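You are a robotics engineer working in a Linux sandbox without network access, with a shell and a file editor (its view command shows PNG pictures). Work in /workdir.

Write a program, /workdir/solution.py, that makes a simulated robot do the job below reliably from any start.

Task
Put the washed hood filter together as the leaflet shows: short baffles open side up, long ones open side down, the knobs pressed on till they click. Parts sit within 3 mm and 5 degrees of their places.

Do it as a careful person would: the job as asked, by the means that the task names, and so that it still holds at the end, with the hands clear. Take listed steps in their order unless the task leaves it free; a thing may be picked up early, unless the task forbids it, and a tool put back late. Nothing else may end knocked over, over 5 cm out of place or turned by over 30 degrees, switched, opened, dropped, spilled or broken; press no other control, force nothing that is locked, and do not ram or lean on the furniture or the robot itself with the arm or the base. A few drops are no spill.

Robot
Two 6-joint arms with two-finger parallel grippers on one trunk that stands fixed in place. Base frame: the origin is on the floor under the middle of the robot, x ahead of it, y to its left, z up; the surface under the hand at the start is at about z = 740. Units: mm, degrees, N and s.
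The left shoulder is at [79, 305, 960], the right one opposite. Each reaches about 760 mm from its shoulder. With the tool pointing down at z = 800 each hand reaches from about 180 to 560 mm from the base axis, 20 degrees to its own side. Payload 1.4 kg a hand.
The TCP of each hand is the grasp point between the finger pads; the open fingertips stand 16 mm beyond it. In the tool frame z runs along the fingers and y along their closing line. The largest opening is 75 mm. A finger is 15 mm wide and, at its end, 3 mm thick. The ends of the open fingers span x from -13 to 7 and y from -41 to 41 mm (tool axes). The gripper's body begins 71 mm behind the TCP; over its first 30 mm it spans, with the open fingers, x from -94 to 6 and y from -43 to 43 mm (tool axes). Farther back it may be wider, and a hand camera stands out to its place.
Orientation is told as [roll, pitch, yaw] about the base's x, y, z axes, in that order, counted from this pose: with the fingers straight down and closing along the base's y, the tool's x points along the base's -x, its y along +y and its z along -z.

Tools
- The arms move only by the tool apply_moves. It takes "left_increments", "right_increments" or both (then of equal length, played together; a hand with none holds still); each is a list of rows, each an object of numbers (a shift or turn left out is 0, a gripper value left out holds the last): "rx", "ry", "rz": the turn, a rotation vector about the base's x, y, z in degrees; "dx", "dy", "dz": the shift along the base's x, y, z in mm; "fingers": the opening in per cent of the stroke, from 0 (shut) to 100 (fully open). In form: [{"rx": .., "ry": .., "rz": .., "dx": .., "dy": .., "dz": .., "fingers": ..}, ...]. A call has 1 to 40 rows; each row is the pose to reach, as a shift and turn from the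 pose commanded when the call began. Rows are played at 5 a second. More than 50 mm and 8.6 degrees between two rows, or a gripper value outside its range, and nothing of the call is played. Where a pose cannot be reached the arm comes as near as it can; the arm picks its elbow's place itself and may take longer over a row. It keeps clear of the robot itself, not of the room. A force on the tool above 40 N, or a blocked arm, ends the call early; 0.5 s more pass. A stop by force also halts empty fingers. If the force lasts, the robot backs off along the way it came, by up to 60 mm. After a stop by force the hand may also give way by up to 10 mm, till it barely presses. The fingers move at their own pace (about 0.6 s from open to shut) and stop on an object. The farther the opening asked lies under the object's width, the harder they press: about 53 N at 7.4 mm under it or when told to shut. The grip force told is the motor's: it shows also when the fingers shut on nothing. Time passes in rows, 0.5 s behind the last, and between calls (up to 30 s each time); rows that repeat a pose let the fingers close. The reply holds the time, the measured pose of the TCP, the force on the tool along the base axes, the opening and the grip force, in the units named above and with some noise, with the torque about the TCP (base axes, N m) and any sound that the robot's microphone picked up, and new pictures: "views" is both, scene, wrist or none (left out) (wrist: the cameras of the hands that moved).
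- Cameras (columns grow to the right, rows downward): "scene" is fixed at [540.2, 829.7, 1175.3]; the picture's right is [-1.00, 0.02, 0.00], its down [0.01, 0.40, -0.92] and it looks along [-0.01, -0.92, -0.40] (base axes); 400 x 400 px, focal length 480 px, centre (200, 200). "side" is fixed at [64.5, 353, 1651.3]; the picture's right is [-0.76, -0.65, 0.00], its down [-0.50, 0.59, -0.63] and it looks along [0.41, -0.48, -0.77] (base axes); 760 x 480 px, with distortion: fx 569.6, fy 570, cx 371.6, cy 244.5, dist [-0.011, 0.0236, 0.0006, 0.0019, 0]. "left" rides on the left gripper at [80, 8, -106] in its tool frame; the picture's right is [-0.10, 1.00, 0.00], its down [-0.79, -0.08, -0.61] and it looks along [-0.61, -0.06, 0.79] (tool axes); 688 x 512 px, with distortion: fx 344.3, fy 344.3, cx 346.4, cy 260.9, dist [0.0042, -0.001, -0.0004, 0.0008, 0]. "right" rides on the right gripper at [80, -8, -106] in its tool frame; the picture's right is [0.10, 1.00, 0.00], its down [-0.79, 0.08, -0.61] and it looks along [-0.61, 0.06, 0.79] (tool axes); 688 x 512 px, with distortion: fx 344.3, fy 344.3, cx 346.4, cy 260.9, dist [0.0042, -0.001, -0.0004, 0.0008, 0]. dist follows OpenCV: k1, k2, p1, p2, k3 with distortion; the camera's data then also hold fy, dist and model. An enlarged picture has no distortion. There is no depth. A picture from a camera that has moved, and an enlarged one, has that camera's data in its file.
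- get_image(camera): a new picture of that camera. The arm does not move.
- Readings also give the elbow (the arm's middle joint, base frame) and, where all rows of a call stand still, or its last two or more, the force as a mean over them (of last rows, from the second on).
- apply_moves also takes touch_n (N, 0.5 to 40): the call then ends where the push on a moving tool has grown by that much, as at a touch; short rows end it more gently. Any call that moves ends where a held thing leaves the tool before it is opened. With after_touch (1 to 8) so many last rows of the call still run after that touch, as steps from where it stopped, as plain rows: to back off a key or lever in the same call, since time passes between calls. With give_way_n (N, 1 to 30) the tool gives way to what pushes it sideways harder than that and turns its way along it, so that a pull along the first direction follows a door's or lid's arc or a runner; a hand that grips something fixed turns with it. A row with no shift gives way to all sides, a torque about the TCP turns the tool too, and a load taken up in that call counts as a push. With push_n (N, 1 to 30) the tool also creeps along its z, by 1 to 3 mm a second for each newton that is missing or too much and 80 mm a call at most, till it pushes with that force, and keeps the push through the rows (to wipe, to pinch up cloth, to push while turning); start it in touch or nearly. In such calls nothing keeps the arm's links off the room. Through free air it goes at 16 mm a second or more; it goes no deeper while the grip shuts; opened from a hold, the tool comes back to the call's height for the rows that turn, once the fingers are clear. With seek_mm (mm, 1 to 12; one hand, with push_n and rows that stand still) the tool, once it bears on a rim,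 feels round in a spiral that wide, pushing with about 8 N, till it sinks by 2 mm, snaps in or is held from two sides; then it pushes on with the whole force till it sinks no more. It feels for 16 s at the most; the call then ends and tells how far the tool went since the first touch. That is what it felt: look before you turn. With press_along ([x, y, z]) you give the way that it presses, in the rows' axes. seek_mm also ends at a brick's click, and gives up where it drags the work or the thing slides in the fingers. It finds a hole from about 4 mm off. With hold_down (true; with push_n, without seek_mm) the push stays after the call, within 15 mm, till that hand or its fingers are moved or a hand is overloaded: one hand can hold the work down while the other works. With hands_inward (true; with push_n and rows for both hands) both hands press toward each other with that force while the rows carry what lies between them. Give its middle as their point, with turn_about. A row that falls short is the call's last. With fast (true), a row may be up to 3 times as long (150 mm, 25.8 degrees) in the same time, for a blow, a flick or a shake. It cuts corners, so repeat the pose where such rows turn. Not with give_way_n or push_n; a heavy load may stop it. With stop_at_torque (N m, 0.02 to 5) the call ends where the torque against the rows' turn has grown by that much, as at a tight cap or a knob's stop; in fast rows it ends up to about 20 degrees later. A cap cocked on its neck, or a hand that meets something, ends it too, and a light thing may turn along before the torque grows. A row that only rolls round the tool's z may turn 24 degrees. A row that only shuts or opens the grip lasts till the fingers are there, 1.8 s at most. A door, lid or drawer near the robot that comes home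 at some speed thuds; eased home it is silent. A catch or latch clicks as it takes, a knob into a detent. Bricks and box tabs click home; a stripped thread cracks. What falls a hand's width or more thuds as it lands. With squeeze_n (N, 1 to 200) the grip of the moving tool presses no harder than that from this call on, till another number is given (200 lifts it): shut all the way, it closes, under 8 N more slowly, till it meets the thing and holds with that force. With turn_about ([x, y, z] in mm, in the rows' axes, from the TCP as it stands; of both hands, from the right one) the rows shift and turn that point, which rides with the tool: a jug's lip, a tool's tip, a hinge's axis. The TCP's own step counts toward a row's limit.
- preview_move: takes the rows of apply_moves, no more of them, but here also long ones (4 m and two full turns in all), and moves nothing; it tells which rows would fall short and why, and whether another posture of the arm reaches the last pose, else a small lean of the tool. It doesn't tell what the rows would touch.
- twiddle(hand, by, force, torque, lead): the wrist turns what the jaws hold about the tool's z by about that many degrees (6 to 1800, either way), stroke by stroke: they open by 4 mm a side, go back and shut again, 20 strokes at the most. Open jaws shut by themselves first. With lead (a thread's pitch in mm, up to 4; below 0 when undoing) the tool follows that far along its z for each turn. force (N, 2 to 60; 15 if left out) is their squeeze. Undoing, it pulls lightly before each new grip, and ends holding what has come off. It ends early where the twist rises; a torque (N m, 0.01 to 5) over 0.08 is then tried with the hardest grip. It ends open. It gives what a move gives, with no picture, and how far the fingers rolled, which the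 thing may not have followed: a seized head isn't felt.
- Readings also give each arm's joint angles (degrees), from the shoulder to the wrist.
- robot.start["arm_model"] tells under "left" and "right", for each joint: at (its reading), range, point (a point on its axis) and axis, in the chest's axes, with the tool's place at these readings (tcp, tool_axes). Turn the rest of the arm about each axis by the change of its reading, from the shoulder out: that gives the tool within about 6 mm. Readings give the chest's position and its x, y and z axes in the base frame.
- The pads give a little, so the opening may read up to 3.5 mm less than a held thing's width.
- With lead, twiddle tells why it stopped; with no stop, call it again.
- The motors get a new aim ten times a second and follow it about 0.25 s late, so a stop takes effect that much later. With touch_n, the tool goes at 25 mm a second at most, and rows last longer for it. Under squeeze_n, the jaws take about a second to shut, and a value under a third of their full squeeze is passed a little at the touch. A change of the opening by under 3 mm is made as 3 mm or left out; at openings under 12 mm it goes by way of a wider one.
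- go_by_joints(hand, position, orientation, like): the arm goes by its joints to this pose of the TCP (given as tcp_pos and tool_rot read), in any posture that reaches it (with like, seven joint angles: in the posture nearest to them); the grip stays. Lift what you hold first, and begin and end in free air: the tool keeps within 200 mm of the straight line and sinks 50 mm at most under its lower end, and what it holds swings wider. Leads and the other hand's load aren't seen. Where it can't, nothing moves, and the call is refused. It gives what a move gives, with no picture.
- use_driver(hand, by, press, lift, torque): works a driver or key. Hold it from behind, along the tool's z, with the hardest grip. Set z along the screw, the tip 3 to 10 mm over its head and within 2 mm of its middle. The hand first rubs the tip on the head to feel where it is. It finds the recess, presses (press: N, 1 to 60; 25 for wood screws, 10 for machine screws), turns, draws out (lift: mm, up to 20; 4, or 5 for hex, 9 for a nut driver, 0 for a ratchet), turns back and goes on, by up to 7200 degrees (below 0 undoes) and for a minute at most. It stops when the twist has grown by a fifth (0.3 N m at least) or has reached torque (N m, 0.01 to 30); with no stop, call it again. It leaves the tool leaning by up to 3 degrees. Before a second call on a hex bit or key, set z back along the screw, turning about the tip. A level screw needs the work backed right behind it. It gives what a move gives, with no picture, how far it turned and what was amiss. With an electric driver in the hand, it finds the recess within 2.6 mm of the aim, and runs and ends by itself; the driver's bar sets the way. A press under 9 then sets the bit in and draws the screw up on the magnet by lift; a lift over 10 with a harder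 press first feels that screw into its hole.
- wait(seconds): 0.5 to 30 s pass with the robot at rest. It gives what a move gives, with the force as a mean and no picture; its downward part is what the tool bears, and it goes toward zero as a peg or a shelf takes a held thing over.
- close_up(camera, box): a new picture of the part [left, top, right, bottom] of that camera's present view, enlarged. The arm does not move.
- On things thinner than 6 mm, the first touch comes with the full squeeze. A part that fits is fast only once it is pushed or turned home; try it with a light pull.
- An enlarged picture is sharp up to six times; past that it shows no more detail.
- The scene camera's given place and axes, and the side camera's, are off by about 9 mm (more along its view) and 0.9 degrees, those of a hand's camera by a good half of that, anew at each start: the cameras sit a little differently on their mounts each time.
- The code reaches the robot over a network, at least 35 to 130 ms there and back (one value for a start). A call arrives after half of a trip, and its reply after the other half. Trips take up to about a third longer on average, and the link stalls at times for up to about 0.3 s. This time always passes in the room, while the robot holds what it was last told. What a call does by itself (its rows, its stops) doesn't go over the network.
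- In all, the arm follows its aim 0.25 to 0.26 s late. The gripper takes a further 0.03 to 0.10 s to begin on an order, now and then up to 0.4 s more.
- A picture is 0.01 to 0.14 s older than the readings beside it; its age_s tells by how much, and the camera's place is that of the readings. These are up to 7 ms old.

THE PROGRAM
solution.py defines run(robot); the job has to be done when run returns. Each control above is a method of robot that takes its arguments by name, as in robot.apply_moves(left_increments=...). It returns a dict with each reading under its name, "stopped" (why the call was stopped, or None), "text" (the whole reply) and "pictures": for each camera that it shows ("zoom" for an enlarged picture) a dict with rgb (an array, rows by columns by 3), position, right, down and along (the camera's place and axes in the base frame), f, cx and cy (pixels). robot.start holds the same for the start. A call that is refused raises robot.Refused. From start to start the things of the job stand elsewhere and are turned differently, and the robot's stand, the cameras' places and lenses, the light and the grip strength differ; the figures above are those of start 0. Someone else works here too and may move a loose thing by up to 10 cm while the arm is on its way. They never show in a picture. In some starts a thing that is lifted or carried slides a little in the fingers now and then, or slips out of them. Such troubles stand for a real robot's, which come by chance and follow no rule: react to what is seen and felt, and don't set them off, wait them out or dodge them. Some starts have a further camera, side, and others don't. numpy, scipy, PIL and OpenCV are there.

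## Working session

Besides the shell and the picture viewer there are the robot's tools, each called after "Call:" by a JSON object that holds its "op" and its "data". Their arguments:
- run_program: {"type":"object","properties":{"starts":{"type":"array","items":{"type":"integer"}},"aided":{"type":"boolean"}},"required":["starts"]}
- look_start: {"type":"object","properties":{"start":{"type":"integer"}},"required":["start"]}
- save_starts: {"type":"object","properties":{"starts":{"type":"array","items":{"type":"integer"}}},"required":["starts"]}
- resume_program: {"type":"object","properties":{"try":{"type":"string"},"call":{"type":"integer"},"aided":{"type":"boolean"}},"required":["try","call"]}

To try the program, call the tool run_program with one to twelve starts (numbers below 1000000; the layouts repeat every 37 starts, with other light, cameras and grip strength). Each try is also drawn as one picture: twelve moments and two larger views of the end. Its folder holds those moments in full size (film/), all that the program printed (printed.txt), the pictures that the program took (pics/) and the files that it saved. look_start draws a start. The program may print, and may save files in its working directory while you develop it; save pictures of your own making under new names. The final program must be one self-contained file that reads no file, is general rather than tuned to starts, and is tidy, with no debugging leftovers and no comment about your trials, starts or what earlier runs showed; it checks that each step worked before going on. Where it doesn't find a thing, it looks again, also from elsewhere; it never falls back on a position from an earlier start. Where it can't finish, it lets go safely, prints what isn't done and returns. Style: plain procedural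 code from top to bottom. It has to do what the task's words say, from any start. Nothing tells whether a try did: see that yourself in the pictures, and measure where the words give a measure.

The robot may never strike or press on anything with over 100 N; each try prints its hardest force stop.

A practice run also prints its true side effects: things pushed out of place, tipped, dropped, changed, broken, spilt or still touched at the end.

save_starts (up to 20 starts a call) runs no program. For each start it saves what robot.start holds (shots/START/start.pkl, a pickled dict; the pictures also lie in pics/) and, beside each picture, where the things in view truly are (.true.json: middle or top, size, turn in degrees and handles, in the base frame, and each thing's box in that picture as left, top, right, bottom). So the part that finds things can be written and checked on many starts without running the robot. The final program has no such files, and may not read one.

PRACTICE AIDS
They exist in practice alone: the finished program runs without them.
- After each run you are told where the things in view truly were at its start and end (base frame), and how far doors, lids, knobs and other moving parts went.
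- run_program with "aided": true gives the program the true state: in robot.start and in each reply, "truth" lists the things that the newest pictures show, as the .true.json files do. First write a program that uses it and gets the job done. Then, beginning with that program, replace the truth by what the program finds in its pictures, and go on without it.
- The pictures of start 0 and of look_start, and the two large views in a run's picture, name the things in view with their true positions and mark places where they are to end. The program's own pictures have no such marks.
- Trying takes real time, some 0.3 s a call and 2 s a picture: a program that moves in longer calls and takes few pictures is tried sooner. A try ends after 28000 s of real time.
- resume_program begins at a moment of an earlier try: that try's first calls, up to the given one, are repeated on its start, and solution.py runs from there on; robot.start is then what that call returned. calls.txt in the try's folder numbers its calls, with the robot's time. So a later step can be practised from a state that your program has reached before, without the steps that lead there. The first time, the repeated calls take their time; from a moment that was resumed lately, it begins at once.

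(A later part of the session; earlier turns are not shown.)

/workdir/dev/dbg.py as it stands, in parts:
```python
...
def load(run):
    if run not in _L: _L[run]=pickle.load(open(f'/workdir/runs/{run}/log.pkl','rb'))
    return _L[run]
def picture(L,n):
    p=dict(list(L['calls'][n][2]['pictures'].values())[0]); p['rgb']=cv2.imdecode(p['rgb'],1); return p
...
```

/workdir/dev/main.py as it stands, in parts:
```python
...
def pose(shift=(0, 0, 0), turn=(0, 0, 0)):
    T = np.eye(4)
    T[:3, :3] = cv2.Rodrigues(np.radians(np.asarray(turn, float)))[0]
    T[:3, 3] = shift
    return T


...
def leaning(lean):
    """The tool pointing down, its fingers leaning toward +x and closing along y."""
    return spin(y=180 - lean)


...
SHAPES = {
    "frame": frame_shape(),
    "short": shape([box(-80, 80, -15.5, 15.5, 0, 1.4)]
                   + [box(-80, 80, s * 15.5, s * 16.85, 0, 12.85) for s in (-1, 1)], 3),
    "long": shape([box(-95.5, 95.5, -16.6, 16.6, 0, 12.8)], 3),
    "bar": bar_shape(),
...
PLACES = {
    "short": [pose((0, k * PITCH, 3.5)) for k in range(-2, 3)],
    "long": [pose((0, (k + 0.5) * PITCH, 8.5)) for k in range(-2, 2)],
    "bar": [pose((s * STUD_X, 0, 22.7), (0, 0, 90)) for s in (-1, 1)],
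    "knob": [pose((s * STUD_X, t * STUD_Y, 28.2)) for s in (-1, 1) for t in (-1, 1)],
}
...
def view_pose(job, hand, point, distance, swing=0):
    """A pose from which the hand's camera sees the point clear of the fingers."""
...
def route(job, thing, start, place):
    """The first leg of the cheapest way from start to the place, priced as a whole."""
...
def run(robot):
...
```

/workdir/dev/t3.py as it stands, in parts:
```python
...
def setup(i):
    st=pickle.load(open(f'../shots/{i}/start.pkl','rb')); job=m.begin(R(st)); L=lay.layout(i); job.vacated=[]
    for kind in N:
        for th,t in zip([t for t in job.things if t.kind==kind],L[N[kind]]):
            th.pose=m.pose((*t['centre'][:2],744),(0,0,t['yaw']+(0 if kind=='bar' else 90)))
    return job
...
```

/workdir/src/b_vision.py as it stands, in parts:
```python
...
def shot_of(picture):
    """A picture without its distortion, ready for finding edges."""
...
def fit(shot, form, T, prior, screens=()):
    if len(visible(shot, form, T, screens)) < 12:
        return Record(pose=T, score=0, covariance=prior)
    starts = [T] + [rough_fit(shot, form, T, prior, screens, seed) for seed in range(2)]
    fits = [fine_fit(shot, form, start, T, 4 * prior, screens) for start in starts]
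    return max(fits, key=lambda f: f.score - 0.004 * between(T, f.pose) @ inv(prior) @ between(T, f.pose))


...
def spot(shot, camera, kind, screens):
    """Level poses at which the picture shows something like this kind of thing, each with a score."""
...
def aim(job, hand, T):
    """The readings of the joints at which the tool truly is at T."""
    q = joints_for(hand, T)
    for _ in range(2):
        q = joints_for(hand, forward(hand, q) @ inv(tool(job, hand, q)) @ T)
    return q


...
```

```bash
cd /workdir; cat src/c_motion.py
```

```text
# ---------------------------------------------------------------- moving

BODY = hand_solids(75)[2:] + [solid(apply(pose((86, 0, -114), (0, -37, 0)), box(-14, 14, -22, 22, -14, 14).points))]
BODY_POINTS = np.vstack([s.points for s in BODY])
TIP_POINTS = np.array([(x, y, 16) for x in (-6.5, 6.5) for y in (-20, 20)])


def row_for(start, T, opening):
    names = ("dx", "dy", "dz", "rx", "ry", "rz")
    row = dict(zip(names, map(float, np.r_[T[:3, 3] - start[:3, 3], turn_of(T @ inv(start))])))
    return row if opening is None else dict(row, fingers=opening / 0.75)


def send(job, hand, rows, **options):
    job.reply = job.robot.apply_moves(**{hand + "_increments": rows}, **options)
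    return job.reply["stopped"] is None


def move(job, hand, poses, opening=None, **options):
    """Goes through these true poses, leading each joint by its friction. False if it was stopped."""
    path = [joints(job, hand)]
    for T in poses:
        q = np.clip(aim(job, hand, T), LOWEST, HIGHEST)
        way = [forward(hand, p) for p in np.linspace(path[-1], q, 5)]
        steps = np.array([between(A, B) for A, B in zip(way, way[1:])])
        count = 4 * max(norm(steps[:, :3], axis=1).max() / 32, norm(steps[:, 3:], axis=1).max() / 5.8)
        path += list(np.linspace(path[-1], q, int(count) + 2)[1:])
    arm = job.arms[hand]
    for first in range(1, len(path), 40):
        start, slack, rows = forward(hand, path[first - 1]), arm.slack, []
        for before, q in zip(path[first - 1:], path[first:first + 40]):
            arm.slack = np.clip(arm.slack + 4 * (q - before), -FRICTION, FRICTION)
            rows.append(row_for(start, forward(hand, q + arm.slack - slack), opening))
        if not send(job, hand, rows, **options):
            return False
    return True


def straight(A, B, step=10):
    d = between(A, B)
    count = int(norm(d[:3]) / step) + 1
    return [A @ twist(d * (i + 1) / count) for i in range(count)]


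def settle(job, hand, T, tolerance, tries=4):
    """Moves straight to T and corrects until the readings agree. False if it was stopped."""
    for _ in range(tries):
        if norm(between(tool(job, hand), T) * (1, 1, 1, 1.5, 1.5, 1.5)) < tolerance:
            break
        if not move(job, hand, straight(tool(job, hand), T)):
            return False
    return True


def set_fingers(job, hand, opening, **options):
    return send(job, hand, [{"fingers": opening / 0.75}] * 2, **options)


def held_by(job, hand):
    return next((thing for thing in known(job) if thing.holder == hand), None)


def at_safe_height(job, hand, T):
    thing, points = held_by(job, hand), [BODY_POINTS, TIP_POINTS]
    if thing:
        points.append(apply(thing.pose, thing.form.points))
    return raised(T, max(0, SAFE_Z - apply(T, np.vstack(points))[:, 2].min()))


def travel(job, hand, T, opening=None):
    """Goes up, over everything on the table, and down to T."""
    start = tool(job, hand)
    over = [at_safe_height(job, hand, P) for P in (start, T)]
    way = [at_safe_height(job, hand, tool(job, hand, q)) for q in np.linspace(*(aim(job, hand, P) for P in over), 5)]
    return move(job, hand, straight(start, over[0], 25) + way[1:] + straight(over[1], T, 20), opening)


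def park(job, hand):
    T = pose((300, 380 * SIDE[hand], 930)) @ leaning(10)
    if norm(between(tool(job, hand), T)) > 90:
        travel(job, hand, T)


# ---------------------------------------------------------------- choosing poses

def strain(job, hand, T):
    """How near a pose takes an arm to the ends of its joints; infinite beyond them."""
    q = joints_for(hand, T)
    if (np.minimum(q - LOWEST, HIGHEST - q) < (-6, -6, -17, -6, -6, -6)).any():
        return np.inf
    q = aim(job, hand, T)
    margin = np.minimum(q - LOWEST, HIGHEST - q)
    return np.sum((12 / margin) ** 2) if margin.min() > 2.5 else np.inf


def obstacles(job, but):
    return np.vstack([apply(where(job, thing), thing.form.points[::3]) for thing in known(job) if thing is not but])


def crowding(T, points, fingers):
    """A price for how close the gripper at T comes to the table and to these points."""
    local = apply(inv(T), points)
    room = min(apply(T, BODY_POINTS)[:, 2].min() - REST_Z - 6, -depth_in(BODY, local).max())
    return (np.inf if room < 3 else (6 / room) ** 2) + 3 * np.clip(depth_in(fingers, local).max() + 1, 0, 5)


def view_pose(job, hand, point, distance, swing=0):
    """A pose from which the hand's camera sees the point clear of the fingers."""
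    x, y, _ = point - shoulder(hand)
    options = []
    for lean in range(-20, 45, 5):
        T = spin(z=np.degrees(np.arctan2(y, x)) + swing) @ leaning(lean)
        T[:3, 3] = point - apply(T @ job.arms[hand].mount, distance * np.array([0, -0.29, 0.96]))
        T = at_safe_height(job, hand, T)
        options.append((min(strain(job, hand, T), 99 - lean) + (lean + 20) / 30, T))
    return min(options, key=lambda option: option[0])[1]


OPENING = {"short": 50, "long": 50, "bar": 28, "knob": 42}    # on the way to a part
WIDTH = {"short": 34, "long": 34, "bar": 6, "knob": 22}       # of what is gripped


def tip_depth(lean):
    """How far the fingers' lowest corner lies under the TCP."""
    return 16 * np.cos(np.radians(lean)) + 6.5 * np.abs(np.sin(np.radians(lean)))


def grasps(kind):
    """The ways to hold a part, as (price, pose of the tool in the part's axes)."""
    if kind == "knob":
        return [(0.03 * abs(lean - 20), pose((0, 0, 14)) @ leaning(lean) @ pose((0, 0, -7)))
                for lean in (10, 20, 30, 38, 44, 49, 54)]
    if kind == "bar":
        return [((abs(roll) / 50) ** 2 + abs(lean - 10) / 25 + abs(x) / 15,
                 pose((x, 0, 33.5), (roll, 0, 0)) @ leaning(lean) @ pose((0, 0, -7)))
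                for roll in (-60, -52, -42, -28, 0, 28, 42, 52, 60) for lean in (-20, -5, 10, 25) for x in (-20, 0, 20)]
    return [(abs(lean - 15) / 30 + abs(offset - 25) / 30,
             pose((-offset - 11 * np.sin(np.radians(lean)), 0, 3.5 + tip_depth(lean))) @ leaning(lean))
            for lean in (0, 10, 20, 28, 35, 40) for offset in (0, 25, 40, 50)]


def likenesses(kind):
    """The turns that leave a part looking the same."""
    return [spin(z=angle) for angle in range(0, 360, 15 if kind == "knob" else 180)]


def reaches(job, hand, thing, T, opening):
    """For each grasp: the price of holding the part at T, and the best way round for it."""
    points, fingers, result = obstacles(job, thing), finger_solids(opening), []
    for _, grasp in grasps(thing.kind):
        best = (np.inf, T)
        for turned in (T @ S for S in likenesses(thing.kind)):
            price = strain(job, hand, turned @ grasp)
            if price < best[0]:
                price = max(price, strain(job, hand, raised(turned @ grasp, 45))) + crowding(turned @ grasp, points, fingers)
                best = min(best, (price, turned), key=lambda option: option[0])
        result.append(best)
    return result


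def carry_plan(hand, thing, start, picks, drops):
    prices = [grasp[0] + pick[0] + drop[0] for grasp, pick, drop in zip(grasps(thing.kind), picks, drops)]
    i = int(np.argmin(prices))
    return Record(price=prices[i], hand=hand, grasp=inv(start) @ picks[i][1] @ grasps(thing.kind)[i][1],
                  goal=drops[i][1] @ inv(picks[i][1]) @ start, final=True)


def rests(job, thing, place):
    """Free spots where one hand can leave a part for the other."""
    if thing.kind in ("short", "long"):
        spots = [job.frame.pose @ P for P in PLACES[thing.kind] if P is not place and abs(P[1, 3]) < 90]
        others = [other for other in known(job) if other.kind == thing.kind and other is not thing]
    else:
        spots = [T @ pose((x, 0, 0)) for T in job.vacated for x in (-60, 0, 60)] if thing.kind == "knob" else []
        others = [other for other in known(job) if other is not thing and other.kind != "frame"]
    return [T for T in spots if not any(covers(other, T[:3, 3]) for other in others)]


def route(job, thing, start, place):
    """The first leg of the cheapest way from start to the place, priced as a whole."""
    narrow = WIDTH[thing.kind] + 6
    goal = job.frame.pose @ place
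    picks = {hand: reaches(job, hand, thing, start, OPENING[thing.kind] - 4) for hand in HANDS}
    drops = {hand: reaches(job, hand, thing, raised(goal, drop_height(thing, place) * 1.5), narrow) for hand in HANDS}
    plans = [carry_plan(hand, thing, start, picks[hand], drops[hand]) for hand in HANDS]
    for plan in plans:
        plan.goal = raised(plan.goal, -drop_height(thing, place) * 1.5)
    if min(plan.price for plan in plans) > 5:
        for rest in rests(job, thing, place):
            stops = {hand: reaches(job, hand, thing, rest, narrow) for hand in HANDS}
            for hand in HANDS:
                plan = carry_plan(hand, thing, start, picks[hand], stops[hand])
                plan.price += 2 + carry_plan(OTHER[hand], thing, rest, stops[OTHER[hand]], drops[OTHER[hand]]).price
                plan.final = False
                plans.append(plan)
    return min(plans, key=lambda plan: plan.price)


def drop_height(thing, place):
    """Beside the frame's end rails there is no room for a finger: those baffles are let go higher."""
    return 8 if thing.kind == "short" and abs(place[1, 3]) > 90 else 0
```

```bash
cd /workdir; cat src/d_job.py; cat dev/wrap.py dev/extra.py dev/mk.sh dev/build.sh
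```

```text
# ---------------------------------------------------------------- looking round

def look_at(job, hand, point, distance, kinds, swing=0):
    park(job, OTHER[hand])
    travel(job, hand, view_pose(job, hand, np.array([point[0], point[1], REST_Z + 10]), distance, swing), 75)
    shot = photo(job, hand)
    if job.frame.pose is not None and "frame" not in kinds:
        track(job, shot, job.frame)
    return recognise(job, shot, kinds)


def survey(job):
    """Finds the frame, learns both arms' errors from it, and finds the parts."""
    for hand in HANDS:
        for point in ((560, 40), (540, 140), (540, -60), (450, 40), (640, 40)):
            if look_at(job, hand, point if job.frame.pose is None else job.frame.pose[:2, 3], 330, ["frame"]):
                break
        else:
            return False
        x, y = job.frame.pose[:2, 3]
        look_at(job, hand, (x, y), 230, ["frame"], 25 * SIDE[hand])
        look_at(job, hand, (x - 190, y), 300, list(PLACES), 15 * SIDE[hand])
        for ahead in (410, 580):
            look_at(job, hand, (ahead, y + 340 * SIDE[hand]), 320, list(PLACES))
    return True


def search(job, thing, near):
    """Looks for a part that is not where it was expected, from near to far."""
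    thing.pose = thing.holder = thing.place = None
    points = [(x, y) for x in (330, 460, 590) for y in range(-480, 560, 170)]
    for point in [near[:2]] + sorted(points, key=lambda p: norm(p - near[:2])):
        look_at(job, "left" if point[1] > 0 else "right", point, 300, [thing.kind])
        if thing.pose is not None:
            return True
    return False


def sense(job, hand, *things):
    shot = photo(job, hand)
    return [track(job, shot, thing) for thing in things]


# ---------------------------------------------------------------- handling parts

def sight(job, hand, thing):
    """Finds a lying part again from close by."""
    shot = photo(job, hand)
    track(job, shot, job.frame)
    return track(job, shot, thing)


def pick(job, hand, thing, grasp):
    park(job, OTHER[hand])
    travel(job, hand, raised(thing.pose @ grasp, 50), OPENING[thing.kind])
    for height in (16, 0):
        doubt(job, thing, (2, 2, 0, 0, 0, 0.5))
        if not sight(job, hand, thing):
            search(job, thing, thing.pose[:3, 3])
            return False
        settle(job, hand, raised(thing.pose @ grasp, height), 1.5, 3)
    set_fingers(job, hand, 0)
    if abs(job.reply[hand + "_width"] + 1.5 - WIDTH[thing.kind]) > 4:
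        let_go(job, hand, thing)
        return False
    if thing.kind == "bar":
        job.vacated.append(thing.pose)
    slip = between(grasp, inv(thing.pose) @ tool(job, hand)) * (1, 0, 1, 0, 1, 0)
    suppose(job, thing, inv(grasp @ twist(slip)), (1.5, 1, 1.5, 1.5, 1.5, 1.2 if thing.kind != "knob" else 0.1), hand)
    return True


def let_go(job, hand, thing):
    """Opens the fingers a little and draws them up clear of the part."""
    if thing.holder:
        suppose(job, thing, where(job, thing), (1.5, 1.5, 2, 2, 1, 1))
    set_fingers(job, hand, WIDTH[thing.kind] + (14 if thing.kind in ("bar", "knob") else 8))
    move(job, hand, straight(tool(job, hand), raised(tool(job, hand), 45)))


def holds(job, hand, thing):
    return abs(job.reply[hand + "_width"] + 1.5 - WIDTH[thing.kind]) < 4


def line_up(job, hand, thing, goal, height, observer):
    """Brings the held part this high over its goal, which is given in the frame's axes."""
    def target(above):
        return raised(job.frame.pose @ goal, above) @ inv(thing.pose)

    travel(job, hand, target(height + 20))
    if observer:
        end = min(apply(job.frame.pose @ goal, [(x, 0, 15) for x in (-110, 110)]), key=lambda p: -p[1] * SIDE[observer])
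        travel(job, observer, view_pose(job, observer, end, 250), 75)
    for attempt in range(5):
        if not holds(job, hand, thing):
            return False
        seen = [all(sense(job, eye, job.frame, thing)) for eye in (hand, observer) if eye]
        if not any(seen):
            doubt(job, thing, (6, 1, 3, 2, 6, 1))
            continue
        off = between(raised(job.frame.pose @ goal, height), where(job, thing))
        if norm(off[:2]) < 1.2 and abs(off[2]) < 3 and abs(off[5]) < 0.5:
            return True
        settle(job, hand, target(height), 0.9)
    return any(seen)


def lower(job, hand, thing, T):
    """Lowers the held part to T. Gives how far above T it stayed."""
    goal = T @ inv(thing.pose)
    move(job, hand, straight(tool(job, hand), goal, 5))
    for _ in range(2):
        if tool(job, hand)[2, 3] - goal[2, 3] > 1.2:
            move(job, hand, straight(tool(job, hand), goal, 5))
    return tool(job, hand)[2, 3] - goal[2, 3]


def press(job, hand):
    """Presses straight down. True if the knob clicked."""
    send(job, hand, [{"dz": 0.0}] * 15, push_n=26, press_along=[0, 0, -1])
    return "click" in job.reply["text"]


def put(job, hand, thing, goal, final):
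    """Sets the held part down at goal. True if it then lies there."""
    goal = inv(job.frame.pose) @ goal
    inside = covers(job.frame, (job.frame.pose @ goal)[:3, 3])
    height = ({"bar": 42, "knob": 42}.get(thing.kind, 25) - goal[2, 3]) if inside else 12
    if not line_up(job, hand, thing, goal, height, OTHER[hand] if thing.kind == "bar" else None):
        if not holds(job, hand, thing):
            search(job, thing, where(job, thing)[:3, 3])
            return False
    lower(job, hand, thing, raised(job.frame.pose @ goal, drop_height(thing, goal)))
    clicked = thing.kind == "knob" and final and press(job, hand)
    let_go(job, hand, thing)
    suppose(job, thing, job.frame.pose @ goal, (2, 2, 2, 2, 1.5, 1 if thing.kind != "knob" else 0.1))
    doubt(job, job.frame, (0.5, 0.5, 0, 0, 0, 0.2))
    if not sight(job, hand, thing):
        search(job, thing, thing.pose[:3, 3])
        return False
    off = between(job.frame.pose @ goal, thing.pose)
    return (np.abs(off) < (2.5, 2.5, 2.5, 4, 2.5, 3)).all() and (clicked or thing.kind != "knob" or not final)


def drag_plan(job, thing, place):
    """The cheapest way to draw a far baffle nearer with the tips of the open fingers."""
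    start = min((thing.pose @ spin(z=90) @ S for S in likenesses(thing.kind)), key=lambda T: -T[0, 0])
    points, fingers, hooks = obstacles(job, thing), finger_solids(72), []
    for hand in HANDS:
        for lean in (20, 30, 36, 42, 46):
            slope = np.tan(np.radians(lean))
            wall = -15.5 if thing.kind == "short" else 17
            corner = pose((wall + 6 + 8 * slope, 0, 5)) @ leaning(lean) @ pose((-6.5, 0, -16))
            T = start @ corner
            hooks.append((strain(job, hand, T) + crowding(T, points, fingers) + lean / 40, hand, inv(thing.pose) @ T))
    price, hand, hook = min(hooks, key=lambda option: option[0])
    pulls = [-distance * start[:3, 0] for distance in (40, 70, 100, 130, 170, 210)]
    prices = [route(job, thing, pose(pull) @ thing.pose, place).price + norm(pull) / 60 for pull in pulls]
    return Record(price=min(price, 50) + min(prices) + 2, hand=hand, hook=hook, pull=pulls[int(np.argmin(prices))])


def drag(job, thing, plan):
    hand = plan.hand
    park(job, OTHER[hand])
    travel(job, hand, raised(thing.pose @ plan.hook, 50), 72)
    for height in (18, 0):
        doubt(job, thing, (2, 2, 0, 0, 0, 0.5))
        if not sight(job, hand, thing):
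            return search(job, thing, thing.pose[:3, 3])
        settle(job, hand, raised(thing.pose @ plan.hook, height), 1.5, 3)
    start = thing.pose @ plan.hook
    for part in np.linspace(0, 1 + 6 / norm(plan.pull), 2 + int(norm(plan.pull) / 45))[1:]:
        move(job, hand, straight(tool(job, hand), pose(part * plan.pull) @ start, 12))
    move(job, hand, straight(tool(job, hand), raised(pose(-4 * plan.pull / norm(plan.pull)) @ tool(job, hand), 50)))
    moved = pose(plan.pull) @ thing.pose
    suppose(job, thing, moved, LYING)
    return search(job, thing, moved[:3, 3])


def fill(job, kind, place):
    """Brings a part of this kind to the place. True once it is seen to sit there."""
    for _ in range(8):
        loose = [thing for thing in job.things if thing.kind == kind and thing.place is None]
        thing = min(loose, key=lambda t: 1e4 if t.pose is None else t.pose[0, 3] - 1e3 * covers(job.frame, t.pose[:3, 3]))
        if thing.pose is None and not search(job, thing, job.frame.pose[:3, 3]):
            return False
        plan = route(job, thing, thing.pose, place)
        if plan.price > 8 and kind in ("short", "long") and not covers(job.frame, thing.pose[:3, 3]):
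            pull = drag_plan(job, thing, place)
            if pull.price < plan.price:
                drag(job, thing, pull)
                continue
        if plan.price == np.inf:
            return False
        goal = inv(job.frame.pose) @ plan.goal
        grasp = raised(plan.grasp, 0.45 * drop_height(thing, goal))
        if pick(job, plan.hand, thing, grasp) and put(job, plan.hand, thing, job.frame.pose @ goal, plan.final) and plan.final:
            thing.place = place
            return True
    return False


def run(robot):
    job = begin(robot)
    job.vacated = []
    if not survey(job):
        print("Not done: the filter frame was not found.")
        return
    for kind, places in PLACES.items():
        supply = np.mean([t.pose[:3, 3] for t in known(job) if t.kind == kind] or [np.zeros(3)], axis=0)
        for place in sorted(places, key=lambda P: -norm((job.frame.pose @ P)[:3, 3] - supply)):
            if not fill(job, kind, place):
                print("Not done:", kind, place[:3, 3])
                return
    for hand in HANDS:
        park(job, hand)
"""dev wrapper: logs calls, tracks and plans"""
import sys, pickle, time, traceback, numpy as np, cv2
np.set_printoptions(precision=1,suppress=True,linewidth=200)
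class Proxy:
    def __init__(s,robot,log):
        s.r=robot; s.start=robot.start; s.Refused=robot.Refused; s.log=log; s.n=0; s.keep('start',{},robot.start)
    def keep(s,name,kw,r):
        d=dict(r); d['pictures']={c:{**p,'rgb':cv2.imencode('.png',p['rgb'],[cv2.IMWRITE_PNG_COMPRESSION,1])[1]} for c,p in (r.get('pictures') or {}).items() if c in('left','right','zoom')}
        s.log['calls'].append((name,kw,d))
    def __getattr__(s,name):
        def f(**kw):
            r=getattr(s.r,name)(**kw); s.n+=1; s.keep(name,kw,r)
            if r.get('stopped'): s.log['say'](f"   STOP {r['stopped']}")
            for l in r.get('text','').splitlines():
                if 'sound' in l.lower() or 'click' in l.lower() or 'thud' in l.lower(): s.log['say']('   HEARD '+l[:150])
            return r
        return f
def instrument(m,log,robot):
    say=log['say']; G={}
    def wrap(name,before=None,after=None):
        f=getattr(m,name,None)
        if f is None: return
        def g(*a,**k):
            if before: before(*a,**k)
            r=f(*a,**k)
            if after: after(r,*a,**k)
            return r
        setattr(m,name,g)
    nm=lambda job,t:f"{t.kind}{[i for i,x in enumerate(job.things) if x is t][0]}"
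    wrap('begin',after=lambda r,*a:log.__setitem__('job',r))
    wrap('fit',after=lambda r,shot,form,T,prior,screens=():G.update(fit=(r,T,prior,screens)))
    def tr(r,job,shot,thing,*a,**k):
        f,T,prior,scr=G['fit']; d=m.between(T,f.pose)
        log['tracks'].append(dict(call=robot.n,kind=thing.kind,name=nm(job,thing),T0=T,T=f.pose,score=f.score,ok=r,prior=prior,cov=f.covariance,held=thing.holder,hand=shot.hand,scr=[(s,p,g) for s,p,g in scr],world=m.where(job,thing),frame=job.frame.pose))
        if f.score>0 or thing is not job.frame: say(f"     #{len(log['tracks'])-1} {shot.hand[0]} {nm(job,thing)}{'*' if thing.holder else ''} {'ok' if r else 'NO'} {f.score:.2f} {d}")
    wrap('track',after=tr)
    def st(r,job,hand,T,*a,**k): say(f"    settle n={robot.n-G['n']} {m.between(T,m.tool(job,hand))[:3]@T[:3,:3].T}")
    wrap('settle',lambda *a,**k:G.update(n=robot.n),st)
    def gdesc(g): return f"g={g[:3,3]} z={g[:3,2]*10}"
    wrap('pick',lambda job,hand,t,g,*a:say(f" pick {hand} {nm(job,t)} at {t.pose[:3,3]} {gdesc(g)}"),lambda r,job,hand,*a:say(f"  picked {r} w={job.reply[hand+'_width']}"))
    def pa(r,job,hand,t,goal,*a):
        say(f"  put {r} "+(str((m.inv(job.frame.pose)@m.where(job,t))[:3,3]) if t.pose is not None else 'lost'))
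    wrap('put',lambda job,hand,t,goal,*a:say(f" put {hand} {nm(job,t)} to {(m.inv(job.frame.pose)@goal)[:3,3]} {a}"),pa)
    def lu(r,job,hand,t,goal,h,*a): say(f"   lined {r} "+str(m.between(m.raised(job.frame.pose@goal,h),m.where(job,t)))+" sd "+str(np.sqrt(np.diag(job.covariance)[t.slot])))
    wrap('line_up',after=lu)
    wrap('lower',after=lambda r,job,hand,t,T,*a:say(f"   lowered {m.between(T,m.where(job,t))} F={job.reply[hand+'_wrist_force']}"))
    wrap('press',after=lambda r,job,hand,*a:say(f"   pressed {r} "+str((m.inv(job.frame.pose)@m.where(job,m.held_by(job,hand)))[:3,3] if m.held_by(job,hand) else '')+f" F={job.reply[hand+'_wrist_force']}"))
    wrap('drag',lambda job,t,p:say(f" drag {p.hand} {nm(job,t)} at {t.pose[:3,3]} by {p.pull} price {p.price:.1f}"))
    wrap('search',lambda job,t,near,*a:say(f" SEARCH {nm(job,t)} near {near}"),lambda r,job,t,*a:say(f"  found {r} {t.pose[:3,3] if r else ''}"))
    wrap('fill',lambda job,k,P,*a:say(f"FILL {k} {P[:3,3]} t={job.reply['t']:.0f}"),lambda r,*a:log['res'].append(bool(r)))
    wrap('survey',after=lambda r,job:say(f"SURVEY {r} "+' '.join(f"{t.kind[0]}{t.pose[:2,3].round()}" for t in m.known(job))))
def go(m,robot,entry=None):
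    log=dict(calls=[],tracks=[],res=[]); out=open('trace.txt','w',buffering=1); t0=time.time()
    px=None
    log['say']=lambda s:print(f"{px.n if px else 0:4d} {s}",file=out)
    px=Proxy(robot,log); instrument(m,log,px)
    try: (entry or m.run)(px)
    except Exception: log['say'](traceback.format_exc()); print(traceback.format_exc()[-600:])
    finally:
        print('res',''.join('+' if r else '-' for r in log['res']),'calls',px.n,'real',round(time.time()-t0)); log.pop('say'); job=log.pop('job',None)
        if job is not None: job.robot=None; job.reply=None; log['job']=job
        pickle.dump(log,open('log.pkl','wb'))
for _k in ('long','bar','knob'): pass
_fill=fill
def fill(job,kind,place):
    if kind!='short' or sum(t.place is not None for t in job.things)>=2: return False
    return _fill(job,kind,place)
#!/bin/bash
# dev solution.py = main + wrapper
/workdir/dev/build.sh
{ cat /workdir/dev/main.py; cat <<'X'

_run = run
class _Mod:
    def __getattr__(s, k):
        try: return globals()[k]
        except KeyError: raise AttributeError(k)
    def __setattr__(s, k, v): globals()[k] = v
def run(robot):
    import sys; sys.path.insert(0, '/workdir/dev'); import wrap
    wrap.go(_Mod(), robot, _run)
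X
cat /workdir/dev/extra.py 2>/dev/null; } > /workdir/solution.py
#!/bin/bash
cd /workdir/src; cat a_*.py b_*.py c_*.py d_*.py > /workdir/dev/main.py 2>/dev/null
```

View /workdir/start0/pics/000_side.png

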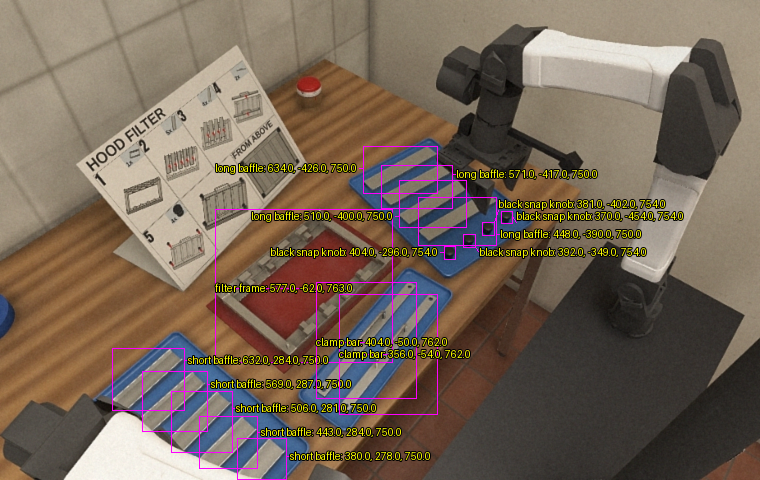

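```bash
cd /workdir; cat dev/dbg.py dev/t3.py dev/lay.py; ls runs; ls shots; ls runs/007_start3; cat runs/007_start3/trace.txt | cut -c1-150 | head -120
```

```text
import main as m, numpy as np, cv2, pickle, time
np.set_printoptions(precision=2,suppress=True,linewidth=170)
def draw(shot,items,scale=1,gamma=1):
    im=np.uint8(255*(shot.rgb[:,:,::-1]/255)**gamma); im=cv2.resize(im,None,fx=scale,fy=scale,interpolation=cv2.INTER_CUBIC)
    for form,T,scr,col in items:
        i=m.visible(shot,form,T,scr); u=m.pixels(shot,m.apply(T,form.points[i]))
        for q in (u+.5)*scale-.5: cv2.circle(im,(int(q[0]*16),int(q[1]*16)),9,col,-1,cv2.LINE_AA,4)
    return im
def grid(ims,n,name='/workdir/dev/m.png'):
    ims=list(ims)
    while len(ims)%n: ims.append(ims[0]*0)
    cv2.imwrite(name,np.vstack([np.hstack(ims[i:i+n]) for i in range(0,len(ims),n)]))
_L={}
def load(run):
    if run not in _L: _L[run]=pickle.load(open(f'/workdir/runs/{run}/log.pkl','rb'))
    return _L[run]
def picture(L,n):
    p=dict(list(L['calls'][n][2]['pictures'].values())[0]); p['rgb']=cv2.imdecode(p['rgb'],1); return p
def show(run,ids,crop=None,scale=1,n=2,gamma=.8,both=True,flip=True):
    ims=[]
    for i in ids:
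        r,i=i if isinstance(i,tuple) else (run,i)
        L=load(r); t=L['tracks'][i]; shot=m.shot_of(picture(L,t['call'])); items=[]
        for u in L['tracks']:
            if u['call']==t['call'] and (u is t or both and u['ok']): items.append((m.SHAPES[u['kind']],u['T'],u['scr'],(0,255,0) if u is t else (255,255,0)))
        im=draw(shot,items,scale,gamma)
        if crop: im=im[int(crop[1]*scale):int(crop[3]*scale),int(crop[0]*scale):int(crop[2]*scale)]
        if flip: im=im[::-1,::-1].copy()
        cv2.putText(im,f"#{i} {t['score']:.2f}",(5,18),0,.6,(0,255,255),2); ims.append(im)
    grid(ims,n)
def plot(x,y,title='',c=None,xl=None,yl=None,size=(240,200),line=False):
    x=np.array(x,float);y=np.array(y,float); W,H=size; im=np.full((H,W,3),255,np.uint8)
    xl=xl or (x.min()-1e-6,x.max()+1e-6); yl=yl or (y.min()-1e-6,y.max()+1e-6)
    X=lambda v:int((v-xl[0])/(xl[1]-xl[0])*(W-10)+5); Y=lambda v:int(H-5-(v-yl[0])/(yl[1]-yl[0])*(H-10))
    cv2.line(im,(X(0),0),(X(0),H),(200,200,200)); cv2.line(im,(0,Y(0)),(W,Y(0)),(200,200,200)); cv2.rectangle(im,(0,0),(W-1,H-1),(0,0,0))
    c=np.zeros(len(x)) if c is None else (np.array(c)-np.min(c))/(np.ptp(c)+1e-9)
    for a,b,k in zip(x,y,c): cv2.circle(im,(X(a),Y(b)),2,(int(255*(1-k)),0,int(255*k)),-1)
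    cv2.putText(im,title,(3,12),0,.4,(0,100,0),1); return im
# planner dry run on true layouts
from dbg import *
import lay,sys
N={'frame':'filter frame','short':'short baffle','long':'long baffle','bar':'clamp bar','knob':'black snap knob'}
class R:
    def __init__(s,st): s.start=st
def setup(i):
    st=pickle.load(open(f'../shots/{i}/start.pkl','rb')); job=m.begin(R(st)); L=lay.layout(i); job.vacated=[]
    for kind in N:
        for th,t in zip([t for t in job.things if t.kind==kind],L[N[kind]]):
            th.pose=m.pose((*t['centre'][:2],744),(0,0,t['yaw']+(0 if kind=='bar' else 90)))
    return job
if __name__=='__main__':
  for i in map(int,sys.argv[1:]):
    job=setup(i); o=''; t0=time.time()
    for kind,places in m.PLACES.items():
        supply=np.mean([t.pose[:3,3] for t in m.known(job) if t.kind==kind],axis=0); o+=' | '
        for place in sorted(places,key=lambda P:-m.norm((job.frame.pose@P)[:3,3]-supply)):
            th=min([t for t in job.things if t.kind==kind and t.place is None],key=lambda t:t.pose[0,3]); o+=' '
            if kind=='bar': job.vacated.append(th.pose)
            for k in range(4):
                p=m.route(job,th,th.pose,place)
                if p.price>8 and kind in('short','long') and not m.covers(job.frame,th.pose[:3,3]):
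                    d=m.drag_plan(job,th,place)
                    if d.price<p.price: th.pose=m.pose(d.pull)@th.pose; o+=f'd{m.norm(d.pull):.0f}'; continue
                o+=f'{p.hand[0].upper()}{p.price:.0f}'
                if p.price==np.inf or p.final: break
                th.pose=p.goal
            th.pose=job.frame.pose@place; th.place=place
    print(i,o,round(time.time()-t0))
import json,glob,pickle,os,numpy as np
def layout(s):
    th={}
    for f in glob.glob(f'/workdir/shots/{s}/pics/*.true.json'):
        for t in json.load(open(f))['things']: th[(t['name'],tuple(t['centre']))]=t
    out={}
    for k,t in th.items(): out.setdefault(k[0],[]).append(t)
    return out
if __name__=='__main__':
    for s in range(20):
        L=layout(s); g=lambda n:sorted((int(t['centre'][0]),int(t['centre'][1]),int(t['yaw'])) for t in L.get(n,[]))
        k=sorted(g('black snap knob'),key=lambda a:a[1])
        print(s,'F',g('filter frame')[0],'S',g('short baffle')[0],g('short baffle')[-1][:2],'L',g('long baffle')[0],g('long baffle')[-1][:2],'B',g('clamp bar')[0],'K',k[0][:2],k[-1][:2])
002_start0
003_start0
004_start0
004_start17
004_start9
005_start3
006_start15
007_start3
007_start5
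0
1
10
11
12
13
14
15
16
17
18
19
2
3
4
5
6
7
8
9
calls.txt
film
film.png
log.pkl
pics
printed.txt
solution.py
trace.txt
   3      #0 l frame0 ok 0.65 [  5.1  -4.2 -11.3   1.2   3.1   1.6]
   5      #1 l frame0 ok 0.69 [1.7 0.5 2.2 0.7 0.  0. ]
   7      #2 l frame0 ok 0.63 [-2.1 -2.5  0.  -0.1  0.3 -0.1]
   7      #3 l bar10 ok 0.76 [ 0.2 -3.   0.4  1.2 -0.1  0.2]
   7      #4 l bar11 ok 0.76 [ 1.7  2.9  0.9  1.1 -0.2  0.3]
   7      #5 l knob12 ok 0.79 [  5.7 -19.9 -14.    0.3  -0.1  -0. ]
   7      #6 l knob13 ok 0.44 [  7.9 -14.7  -5.5   0.    0.    0. ]
   7      #7 l knob14 ok 0.46 [  7.2 -11.1  -5.8   0.1  -0.1   0. ]
   7      #8 l knob15 ok 0.81 [ 0.  -1.4 -4.4 -0.  -0.  -0. ]
   9      #9 l frame0 ok 0.65 [ 1.6  1.1  3.9 -0.4 -0.2  0.1]
   9      #10 l short1 ok 0.73 [ 0.2 -1.8  1.5  0.1  0.3 -0.8]
   9      #11 l short2 ok 0.75 [-0.8 -4.   1.7  0.8 -0.2  1. ]
   9      #12 l short3 ok 0.73 [ 3.7 -5.9  1.4  0.9 -0.1  3.1]
   9      #13 l short4 ok 0.73 [ 4.9 -5.6  1.1  1.4 -0.   1.3]
   9      #14 l short5 ok 0.74 [ 3.4 -7.9  0.4  1.3  0.  -0.7]
  11      #15 l frame0 ok 0.67 [-0.7 -1.5  0.4 -0.2  0.1 -0.1]
  11      #16 l short3 ok 0.74 [ 0.4  1.4 -0.6 -0.1  0.3 -0.1]
  11      #17 l short4 ok 0.76 [ 0.3  0.5  0.5  0.6 -0.1 -0.2]
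  11      #18 l short5 ok 0.75 [ 0.2  0.7  0.3  0.9  0.  -0.1]
  14      #19 r frame0 ok 0.68 [-8.7 -7.5  0.  -0.4 -0.3 -1.8]
  16      #20 r frame0 ok 0.66 [-0.1  1.5  2.1  0.6 -0.3 -0.1]
  18      #21 r frame0 ok 0.64 [-1.1  4.9  2.5  0.4 -0.   0.3]
  18      #22 r short1 ok 0.69 [ 1.2 -0.8  1.1  0.7  0.1  0. ]
  18      #23 r bar10 ok 0.72 [ 0.1 -0.5  1.6  1.1 -0.3 -0.1]
  20      #24 r frame0 ok 0.65 [ 2.3 -4.9 -3.5 -0.2  0.3 -0.1]
  20      #25 r long6 ok 0.79 [ 0.1  1.   3.6 -1.4  0.4  1.3]
  20      #26 r knob12 ok 0.78 [-0.3  2.4 -2.6  0.1  0.1 -0. ]
  20      #27 r long7 ok 0.80 [-0.5  0.9  2.3 -1.3  0.2 -0.6]
  20      #28 r knob14 NO 0.10 [-0.8  0.5 -2.3  0.1 -0.1 -0. ]
  20      #29 r knob14 NO 0.00 [-1.8  1.8 -3.4 -0.  -0.  -0. ]
  20      #30 r knob13 NO 0.15 [-1.2  0.9  5.1 -0.   0.   0. ]
  20      #31 r knob13 ok 0.77 [-2.3  3.3 -2.5  0.   0.2 -0. ]
  22      #32 r frame0 ok 0.64 [-0.1 -1.7 -0.8  0.   0.1  0. ]
  22      #33 r long8 ok 0.81 [ 0.9  0.3  2.1 -1.4  0.1  1.5]
  22      #34 r long9 ok 0.81 [ 0.4  0.6  1.  -1.5  0.1 -0.6]
  22      #35 r long7 ok 0.81 [-0.2 -0.2  1.7 -0.8  0.2 -0. ]
  22 SURVEY True f[569.  53.] s[369. 391.] s[433. 397.] s[495. 395.] s[558. 401.] s[621. 399.] l[ 453. -299.] l[ 515. -310.] l[ 575. -328.] l[ 637. -3
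  22 FILL short [   0.  -104.1    3.5] t=48
  22  pick left short1 at [369.3 391.4 744.1] g=[32.1 -0.  23.5] z=[-6.4  0.  -7.7]
  25      #37 l short1 ok 0.78 [-2.8 -3.2 -0.5  0.2  0.1  0.2]
  27     settle n=2 [ 0.4 -0.2 -0.4]
  28      #39 l short1 ok 0.73 [ 1.6  0.9  0.1 -0.1  0.2  0.1]
  29     settle n=1 [-0.7  0.   0.2]
  30   picked True w=32.6
  30  put left short1 to [   0.  -104.1    3.5] (True,)
  32      #40 l frame0 ok 0.78 [0.5 1.2 1.2 0.3 0.2 0.3]
  32      #41 l short1* ok 0.60 [ 0.9 -0.1  0.4 -1.3  0.2 -0. ]
  36     settle n=4 [-1.3 -1.1  1.1]
  37      #42 l frame0 ok 0.68 [ 0.5 -0.  -0.7 -0.   0.   0.1]
  37      #43 l short1* ok 0.60 [ 0.5 -0.1  0.3 -0.2  0.  -0.1]
  39     settle n=2 [ 0.4 -0.  -0.6]
  40      #44 l frame0 ok 0.67 [ 1.3  1.8  0.3  0.  -0.   0.3]
  40      #45 l short1* ok 0.61 [ 0.5 -0.   0.1 -0.2 -0.1 -0.1]
  40    lined True [ 0.5  0.8 -1.  -0.2 -0.1 -0. ] sd [0.6 0.1 0.2 0.2 0.1 0.1]
  43    lowered [-0.4  1.   9.9  0.3  0.4 -0.1] F=[-5.6, 2.9, 9.7]
  46      #46 l frame0 ok 0.76 [ 0.7  0.6  0.6 -0.   0.   0. ]
  46      #47 l short1 ok 0.72 [-1.7 -1.   1.1 -4.5  0.   0.1]
  46   put False [   1.1 -103.6    4.6]
  46  pick right short1 at [570.1 -50.7 748.1] g=[30.2 -0.  24.3] z=[-4.7  0.  -8.8]
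  49      #48 r frame0 ok 0.72 [-1.   1.1  0.3  0.1  0.2  0.2]
  49      #49 r short1 ok 0.71 [ 4.7  1.7  5.8  0.8 -0.7  0.1]
  51     settle n=2 [-0.2 -0.9 -0.4]
  52      #50 r frame0 NO 0.65 [ 1.9 -1.7 -0.6  0.1 -0.  -0.2]
  52      #51 r short1 ok 0.75 [ 2.7  2.8  2.8 -0.2 -0.  -0.2]
  55     settle n=3 [1.1 1.9 5.7]
  58   picked False w=21.6
  58  pick right short1 at [570.8 -53.1 749.6] g=[30.2 -0.  24.3] z=[-4.7  0.  -8.8]
  60      #52 r frame0 ok 0.65 [ 0.6  0.  -0.5  0.1 -0.1  0. ]
  60      #53 r short1 NO 0.22 [-1.9 -1.   1.5 -0.  -0.1 -0.2]
  60  SEARCH short1 near [570.8 -52.9 749.7]
  62      #54 r frame0 ok 0.57 [ 0.1 -0.2  0.2 -0.  -0.1 -0. ]
  65      #55 l frame0 ok 0.66 [-2.1 -1.8 -0.1 -0.3  0.3 -0.2]
  68      #56 r frame0 ok 0.61 [-0.2  0.7  0.1  0.2  0.1  0.1]
  71      #57 l frame0 ok 0.66 [0.6 0.6 0.3 0.  0.  0. ]
  74      #58 r frame0 ok 0.51 [ 1.3 -0.2 -0.6  0.2  0.1 -0.1]
  77      #59 l frame0 ok 0.65 [-0.8 -0.8 -0.4  0.  -0.1 -0.1]
  79      #60 l frame0 ok 0.64 [0.2 0.6 0.1 0.  0.3 0.1]
  82      #61 r frame0 ok 0.53 [-1.5 -0.  -0.5  0.3 -0.1  0.1]
  84      #62 r frame0 ok 0.67 [-0.6 -1.5  0.6 -0.   0.1 -0. ]
  87      #63 l frame0 ok 0.63 [-0.5 -0.6 -1.  -0.   0.1 -0.1]
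  87      #64 l short4 ok 0.75 [ 0.5 -1.1  2.   0.5  0.1  0. ]
  90      #65 r frame0 ok 0.67 [-0.7  1.1 -0.2  0.2  0.2  0.1]
  93      #66 l frame0 ok 0.61 [-0.4  0.3 -0.8 -0.1  0.1  0. ]
  96      #67 r frame0 ok 0.66 [-0.5  1.2 -1.4 -0.1  0.1  0.2]
  98      #68 l frame0 ok 0.67 [-0.1 -0.1 -0.5  0.1 -0.3 -0. ]
  98      #69 l short4 ok 0.75 [ 0.1 -0.3  0.9  0.6 -0.2 -0.1]
  98      #70 l short5 ok 0.76 [ 0.  -0.   0.8  0.7 -0.1  0.1]
  98      #71 l short3 ok 0.74 [ 0.3 -0.4 -0.1 -0.5  0.4  0.2]
 104      #73 l frame0 ok 0.68 [ 1.  -0.2 -0.3 -0.   0.  -0.1]
 104      #74 l short2 ok 0.73 [ 0.4 -0.4  1.   0.2  0.   0. ]
 104      #75 l short5 ok 0.75 [-0.  -0.3  0.1  1.1  0.  -0.1]
 104      #76 l short3 ok 0.74 [ 0.  -0.4  1.2  0.6 -0.  -0. ]
 104      #77 l short4 ok 0.75 [-0.1 -2.   2.2  0.6 -0.1  0. ]
 110      #79 l frame0 ok 0.65 [-0.5 -1.  -1.  -0.2  0.3 -0.1]
 110      #80 l short3 ok 0.74 [-0.  -1.5  1.3  0.9 -0.1  0.1]
 110      #81 l short4 ok 0.76 [ 0.1 -1.2  0.8  1.2 -0.1  0. ]
 110      #82 l short2 ok 0.75 [ 0.1 -1.4  2.3  0.5 -0.1 -0.1]
 110      #83 l short5 ok 0.75 [-0.1 -0.8  0.2  1.1 -0.1  0.1]
 115      #86 l short5 ok 0.74 [-2.5  1.5  0.5  0.5  0.1  0.4]
 115      #87 l short4 ok 0.73 [-0.1 -0.4 -0.3 -0.5 -0.1 -0.1]
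 117      #89 l short3 ok 0.73 [ 0.2 -0.4  0.3  0.2 -0.1  0. ]
 117      #90 l short4 ok 0.74 [ 0.  -0.1  0.4  0.5  0.1  0. ]
 119      #92 l short2 ok 0.73 [ 0.4 -0.2  0.7  0.3 -0.1  0.1]
 119   found False 
 119   picked False w=23.3
 119  pick left short2 at [432.  397.4 744.2] g=[32.1 -0.  23.5] z=[-6.4  0.  -7.7]
 121      #94 l short2 ok 0.78 [-2.9  0.9 -1.5  0.6 -0.2  0.1]
 124     settle n=3 [1.3 0.9 0.4]
 125      #96 l short2 ok 0.72 [0.5 0.1 0.  0.  0.2 0.3]
 126     settle n=1 [-1.2 -0.2 -0.4]
 127   picked True w=32.6
 127  put left short2 to [  -0.  -104.1    3.5] (True,)
 129      #97 l frame0 ok 0.77 [-1.2 -1.2  1.3  0.2  0.1  0.2]
 129      #98 l short2* ok 0.63 [ 2.8 -0.1  0.8 -1.   0.  -0.1]
 132     settle n=3 [ 0.2  0.6 -0.4]
 133      #99 l frame0 ok 0.68 [ 1.2  1.3 -0.   0.  -0.   0.2]
 133      #100 l short2* ok 0.62 [ 0.9  0.1  0.1  0.  -0.1 -0.1]
 133    lined True [ 1.   0.2 -0.6  0.1 -0.2  0.1] sd [0.7 0.1 0.3 0.3 0.1 0.1]
 136    lowered [-0.6  1.3  9.7 -0.   0.5 -0.1] F=[-4.0, 1.9, 8.8]
 139      #101 l frame0 ok 0.75 [ 0.7  0.4  0.1 -0.   0.   0.2]
```

```bash
cd /workdir/dev; ./build.sh; cat > prof.py <<'E'
from dbg import *
import cProfile,pstats,t3
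L=load('007_start3')
def fits():
    for i in (1,3,5,10,25,40,41,46,47):
        t=L['tracks'][i]; shot=m.shot_of(picture(L,t['call'])); t0=time.process_time()
        f=m.fit(shot,m.SHAPES[t['kind']],t['T0'],t['prior'],t['scr']); print(t['kind'],round(f.score,2),round(time.process_time()-t0,2),end='; ')
    print()
cProfile.run('fits()','/tmp/p'); pstats.Stats('/tmp/p').sort_stats('tottime').print_stats(6)
job=t3.setup(3)
t=L['tracks'][10]; shot=m.shot_of(picture(L,t['call'])); cam=t['world']@m.inv(t['T'])
for k in m.SHAPES:
    t0=time.process_time(); r=m.spot(shot,cam,k,t['scr'][:1]); print('spot',k,len(r),round(time.process_time()-t0,2))
for i in (1,6,10,12):
    th=job.things[i]; t0=time.process_time(); p=m.route(job,th,th.pose,m.PLACES[th.kind][0]); print('route',th.kind,round(p.price,1),round(time.process_time()-t0,2))
t0=time.process_time(); m.view_pose(job,'left',np.array([500,100,750.]),300); print('view',time.process_time()-t0)
t0=time.process_time(); [m.aim(job,'left',m.pose((500,100,800))@m.leaning(10)) for _ in range(100)]; print('aim',(time.process_time()-t0)/100)
E
python prof.py 2>&1 | grep -v '^$' | cut -c1-170; cat ../runs/007_start3/calls.txt | tail -3 | cut -c1-200; nproc; ps aux --sort=-%cpu | head -5 | cut -c1-200
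```

```text
frame 0.69 0.39; bar 0.76 0.27; knob 0.79 0.1; short 0.73 0.21; long 0.79 0.16; frame 0.78 0.32; short 0.6 0.17; frame 0.76 0.29; short 0.72 0.2; 
Wed Dec 23 22:14:57 2026    /tmp/p
         142866 function calls (142864 primitive calls) in 1.264 seconds
   Ordered by: internal time
   List reduced from 168 to 6 due to restriction <6>
   ncalls  tottime  percall  cumtime  percall filename:lineno(function)
       18    0.427    0.024    0.739    0.041 /workdir/dev/main.py:315(rough_fit)
      990    0.160    0.000    0.206    0.000 /workdir/dev/main.py:268(behind)
      261    0.109    0.000    0.109    0.000 {GaussianBlur}
        9    0.100    0.011    0.100    0.011 {imdecode}
      369    0.096    0.000    0.096    0.000 {remap}
       72    0.088    0.001    0.146    0.002 /workdir/dev/main.py:306(contrast)
spot frame 0 0.42
spot short 5 0.43
spot long 0 0.46
spot bar 0 0.68
spot knob 0 0.08
route short 1.8 0.26
route long 1.1 0.18
route bar 0.7 0.74
route knob 0.3 0.61
view 0.0071675099999994885
aim 0.0007365701999999974
171 352.7 s apply_moves
172 355.6 s apply_moves
173 355.7 s get_image
2
USER       PID %CPU %MEM    VSZ   RSS TTY      STAT START   TIME COMMAND
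root         1  0.2  0.3  64828 12888 ?        S<Ll 20:44   0:14 /process_api --firecracker-init --addr 0.0.0.0:2024 --max-ws-buffer-size 32768 --block-local-connections --log-vsock-port 5002 --contro
root      2142  0.1  0.0      0     0 ?        I    22:09   0:00 [kdamond.0]
root      1937  0.0  0.0      0     0 ?        I    21:47   0:00 [kworker/0:1-events]
```

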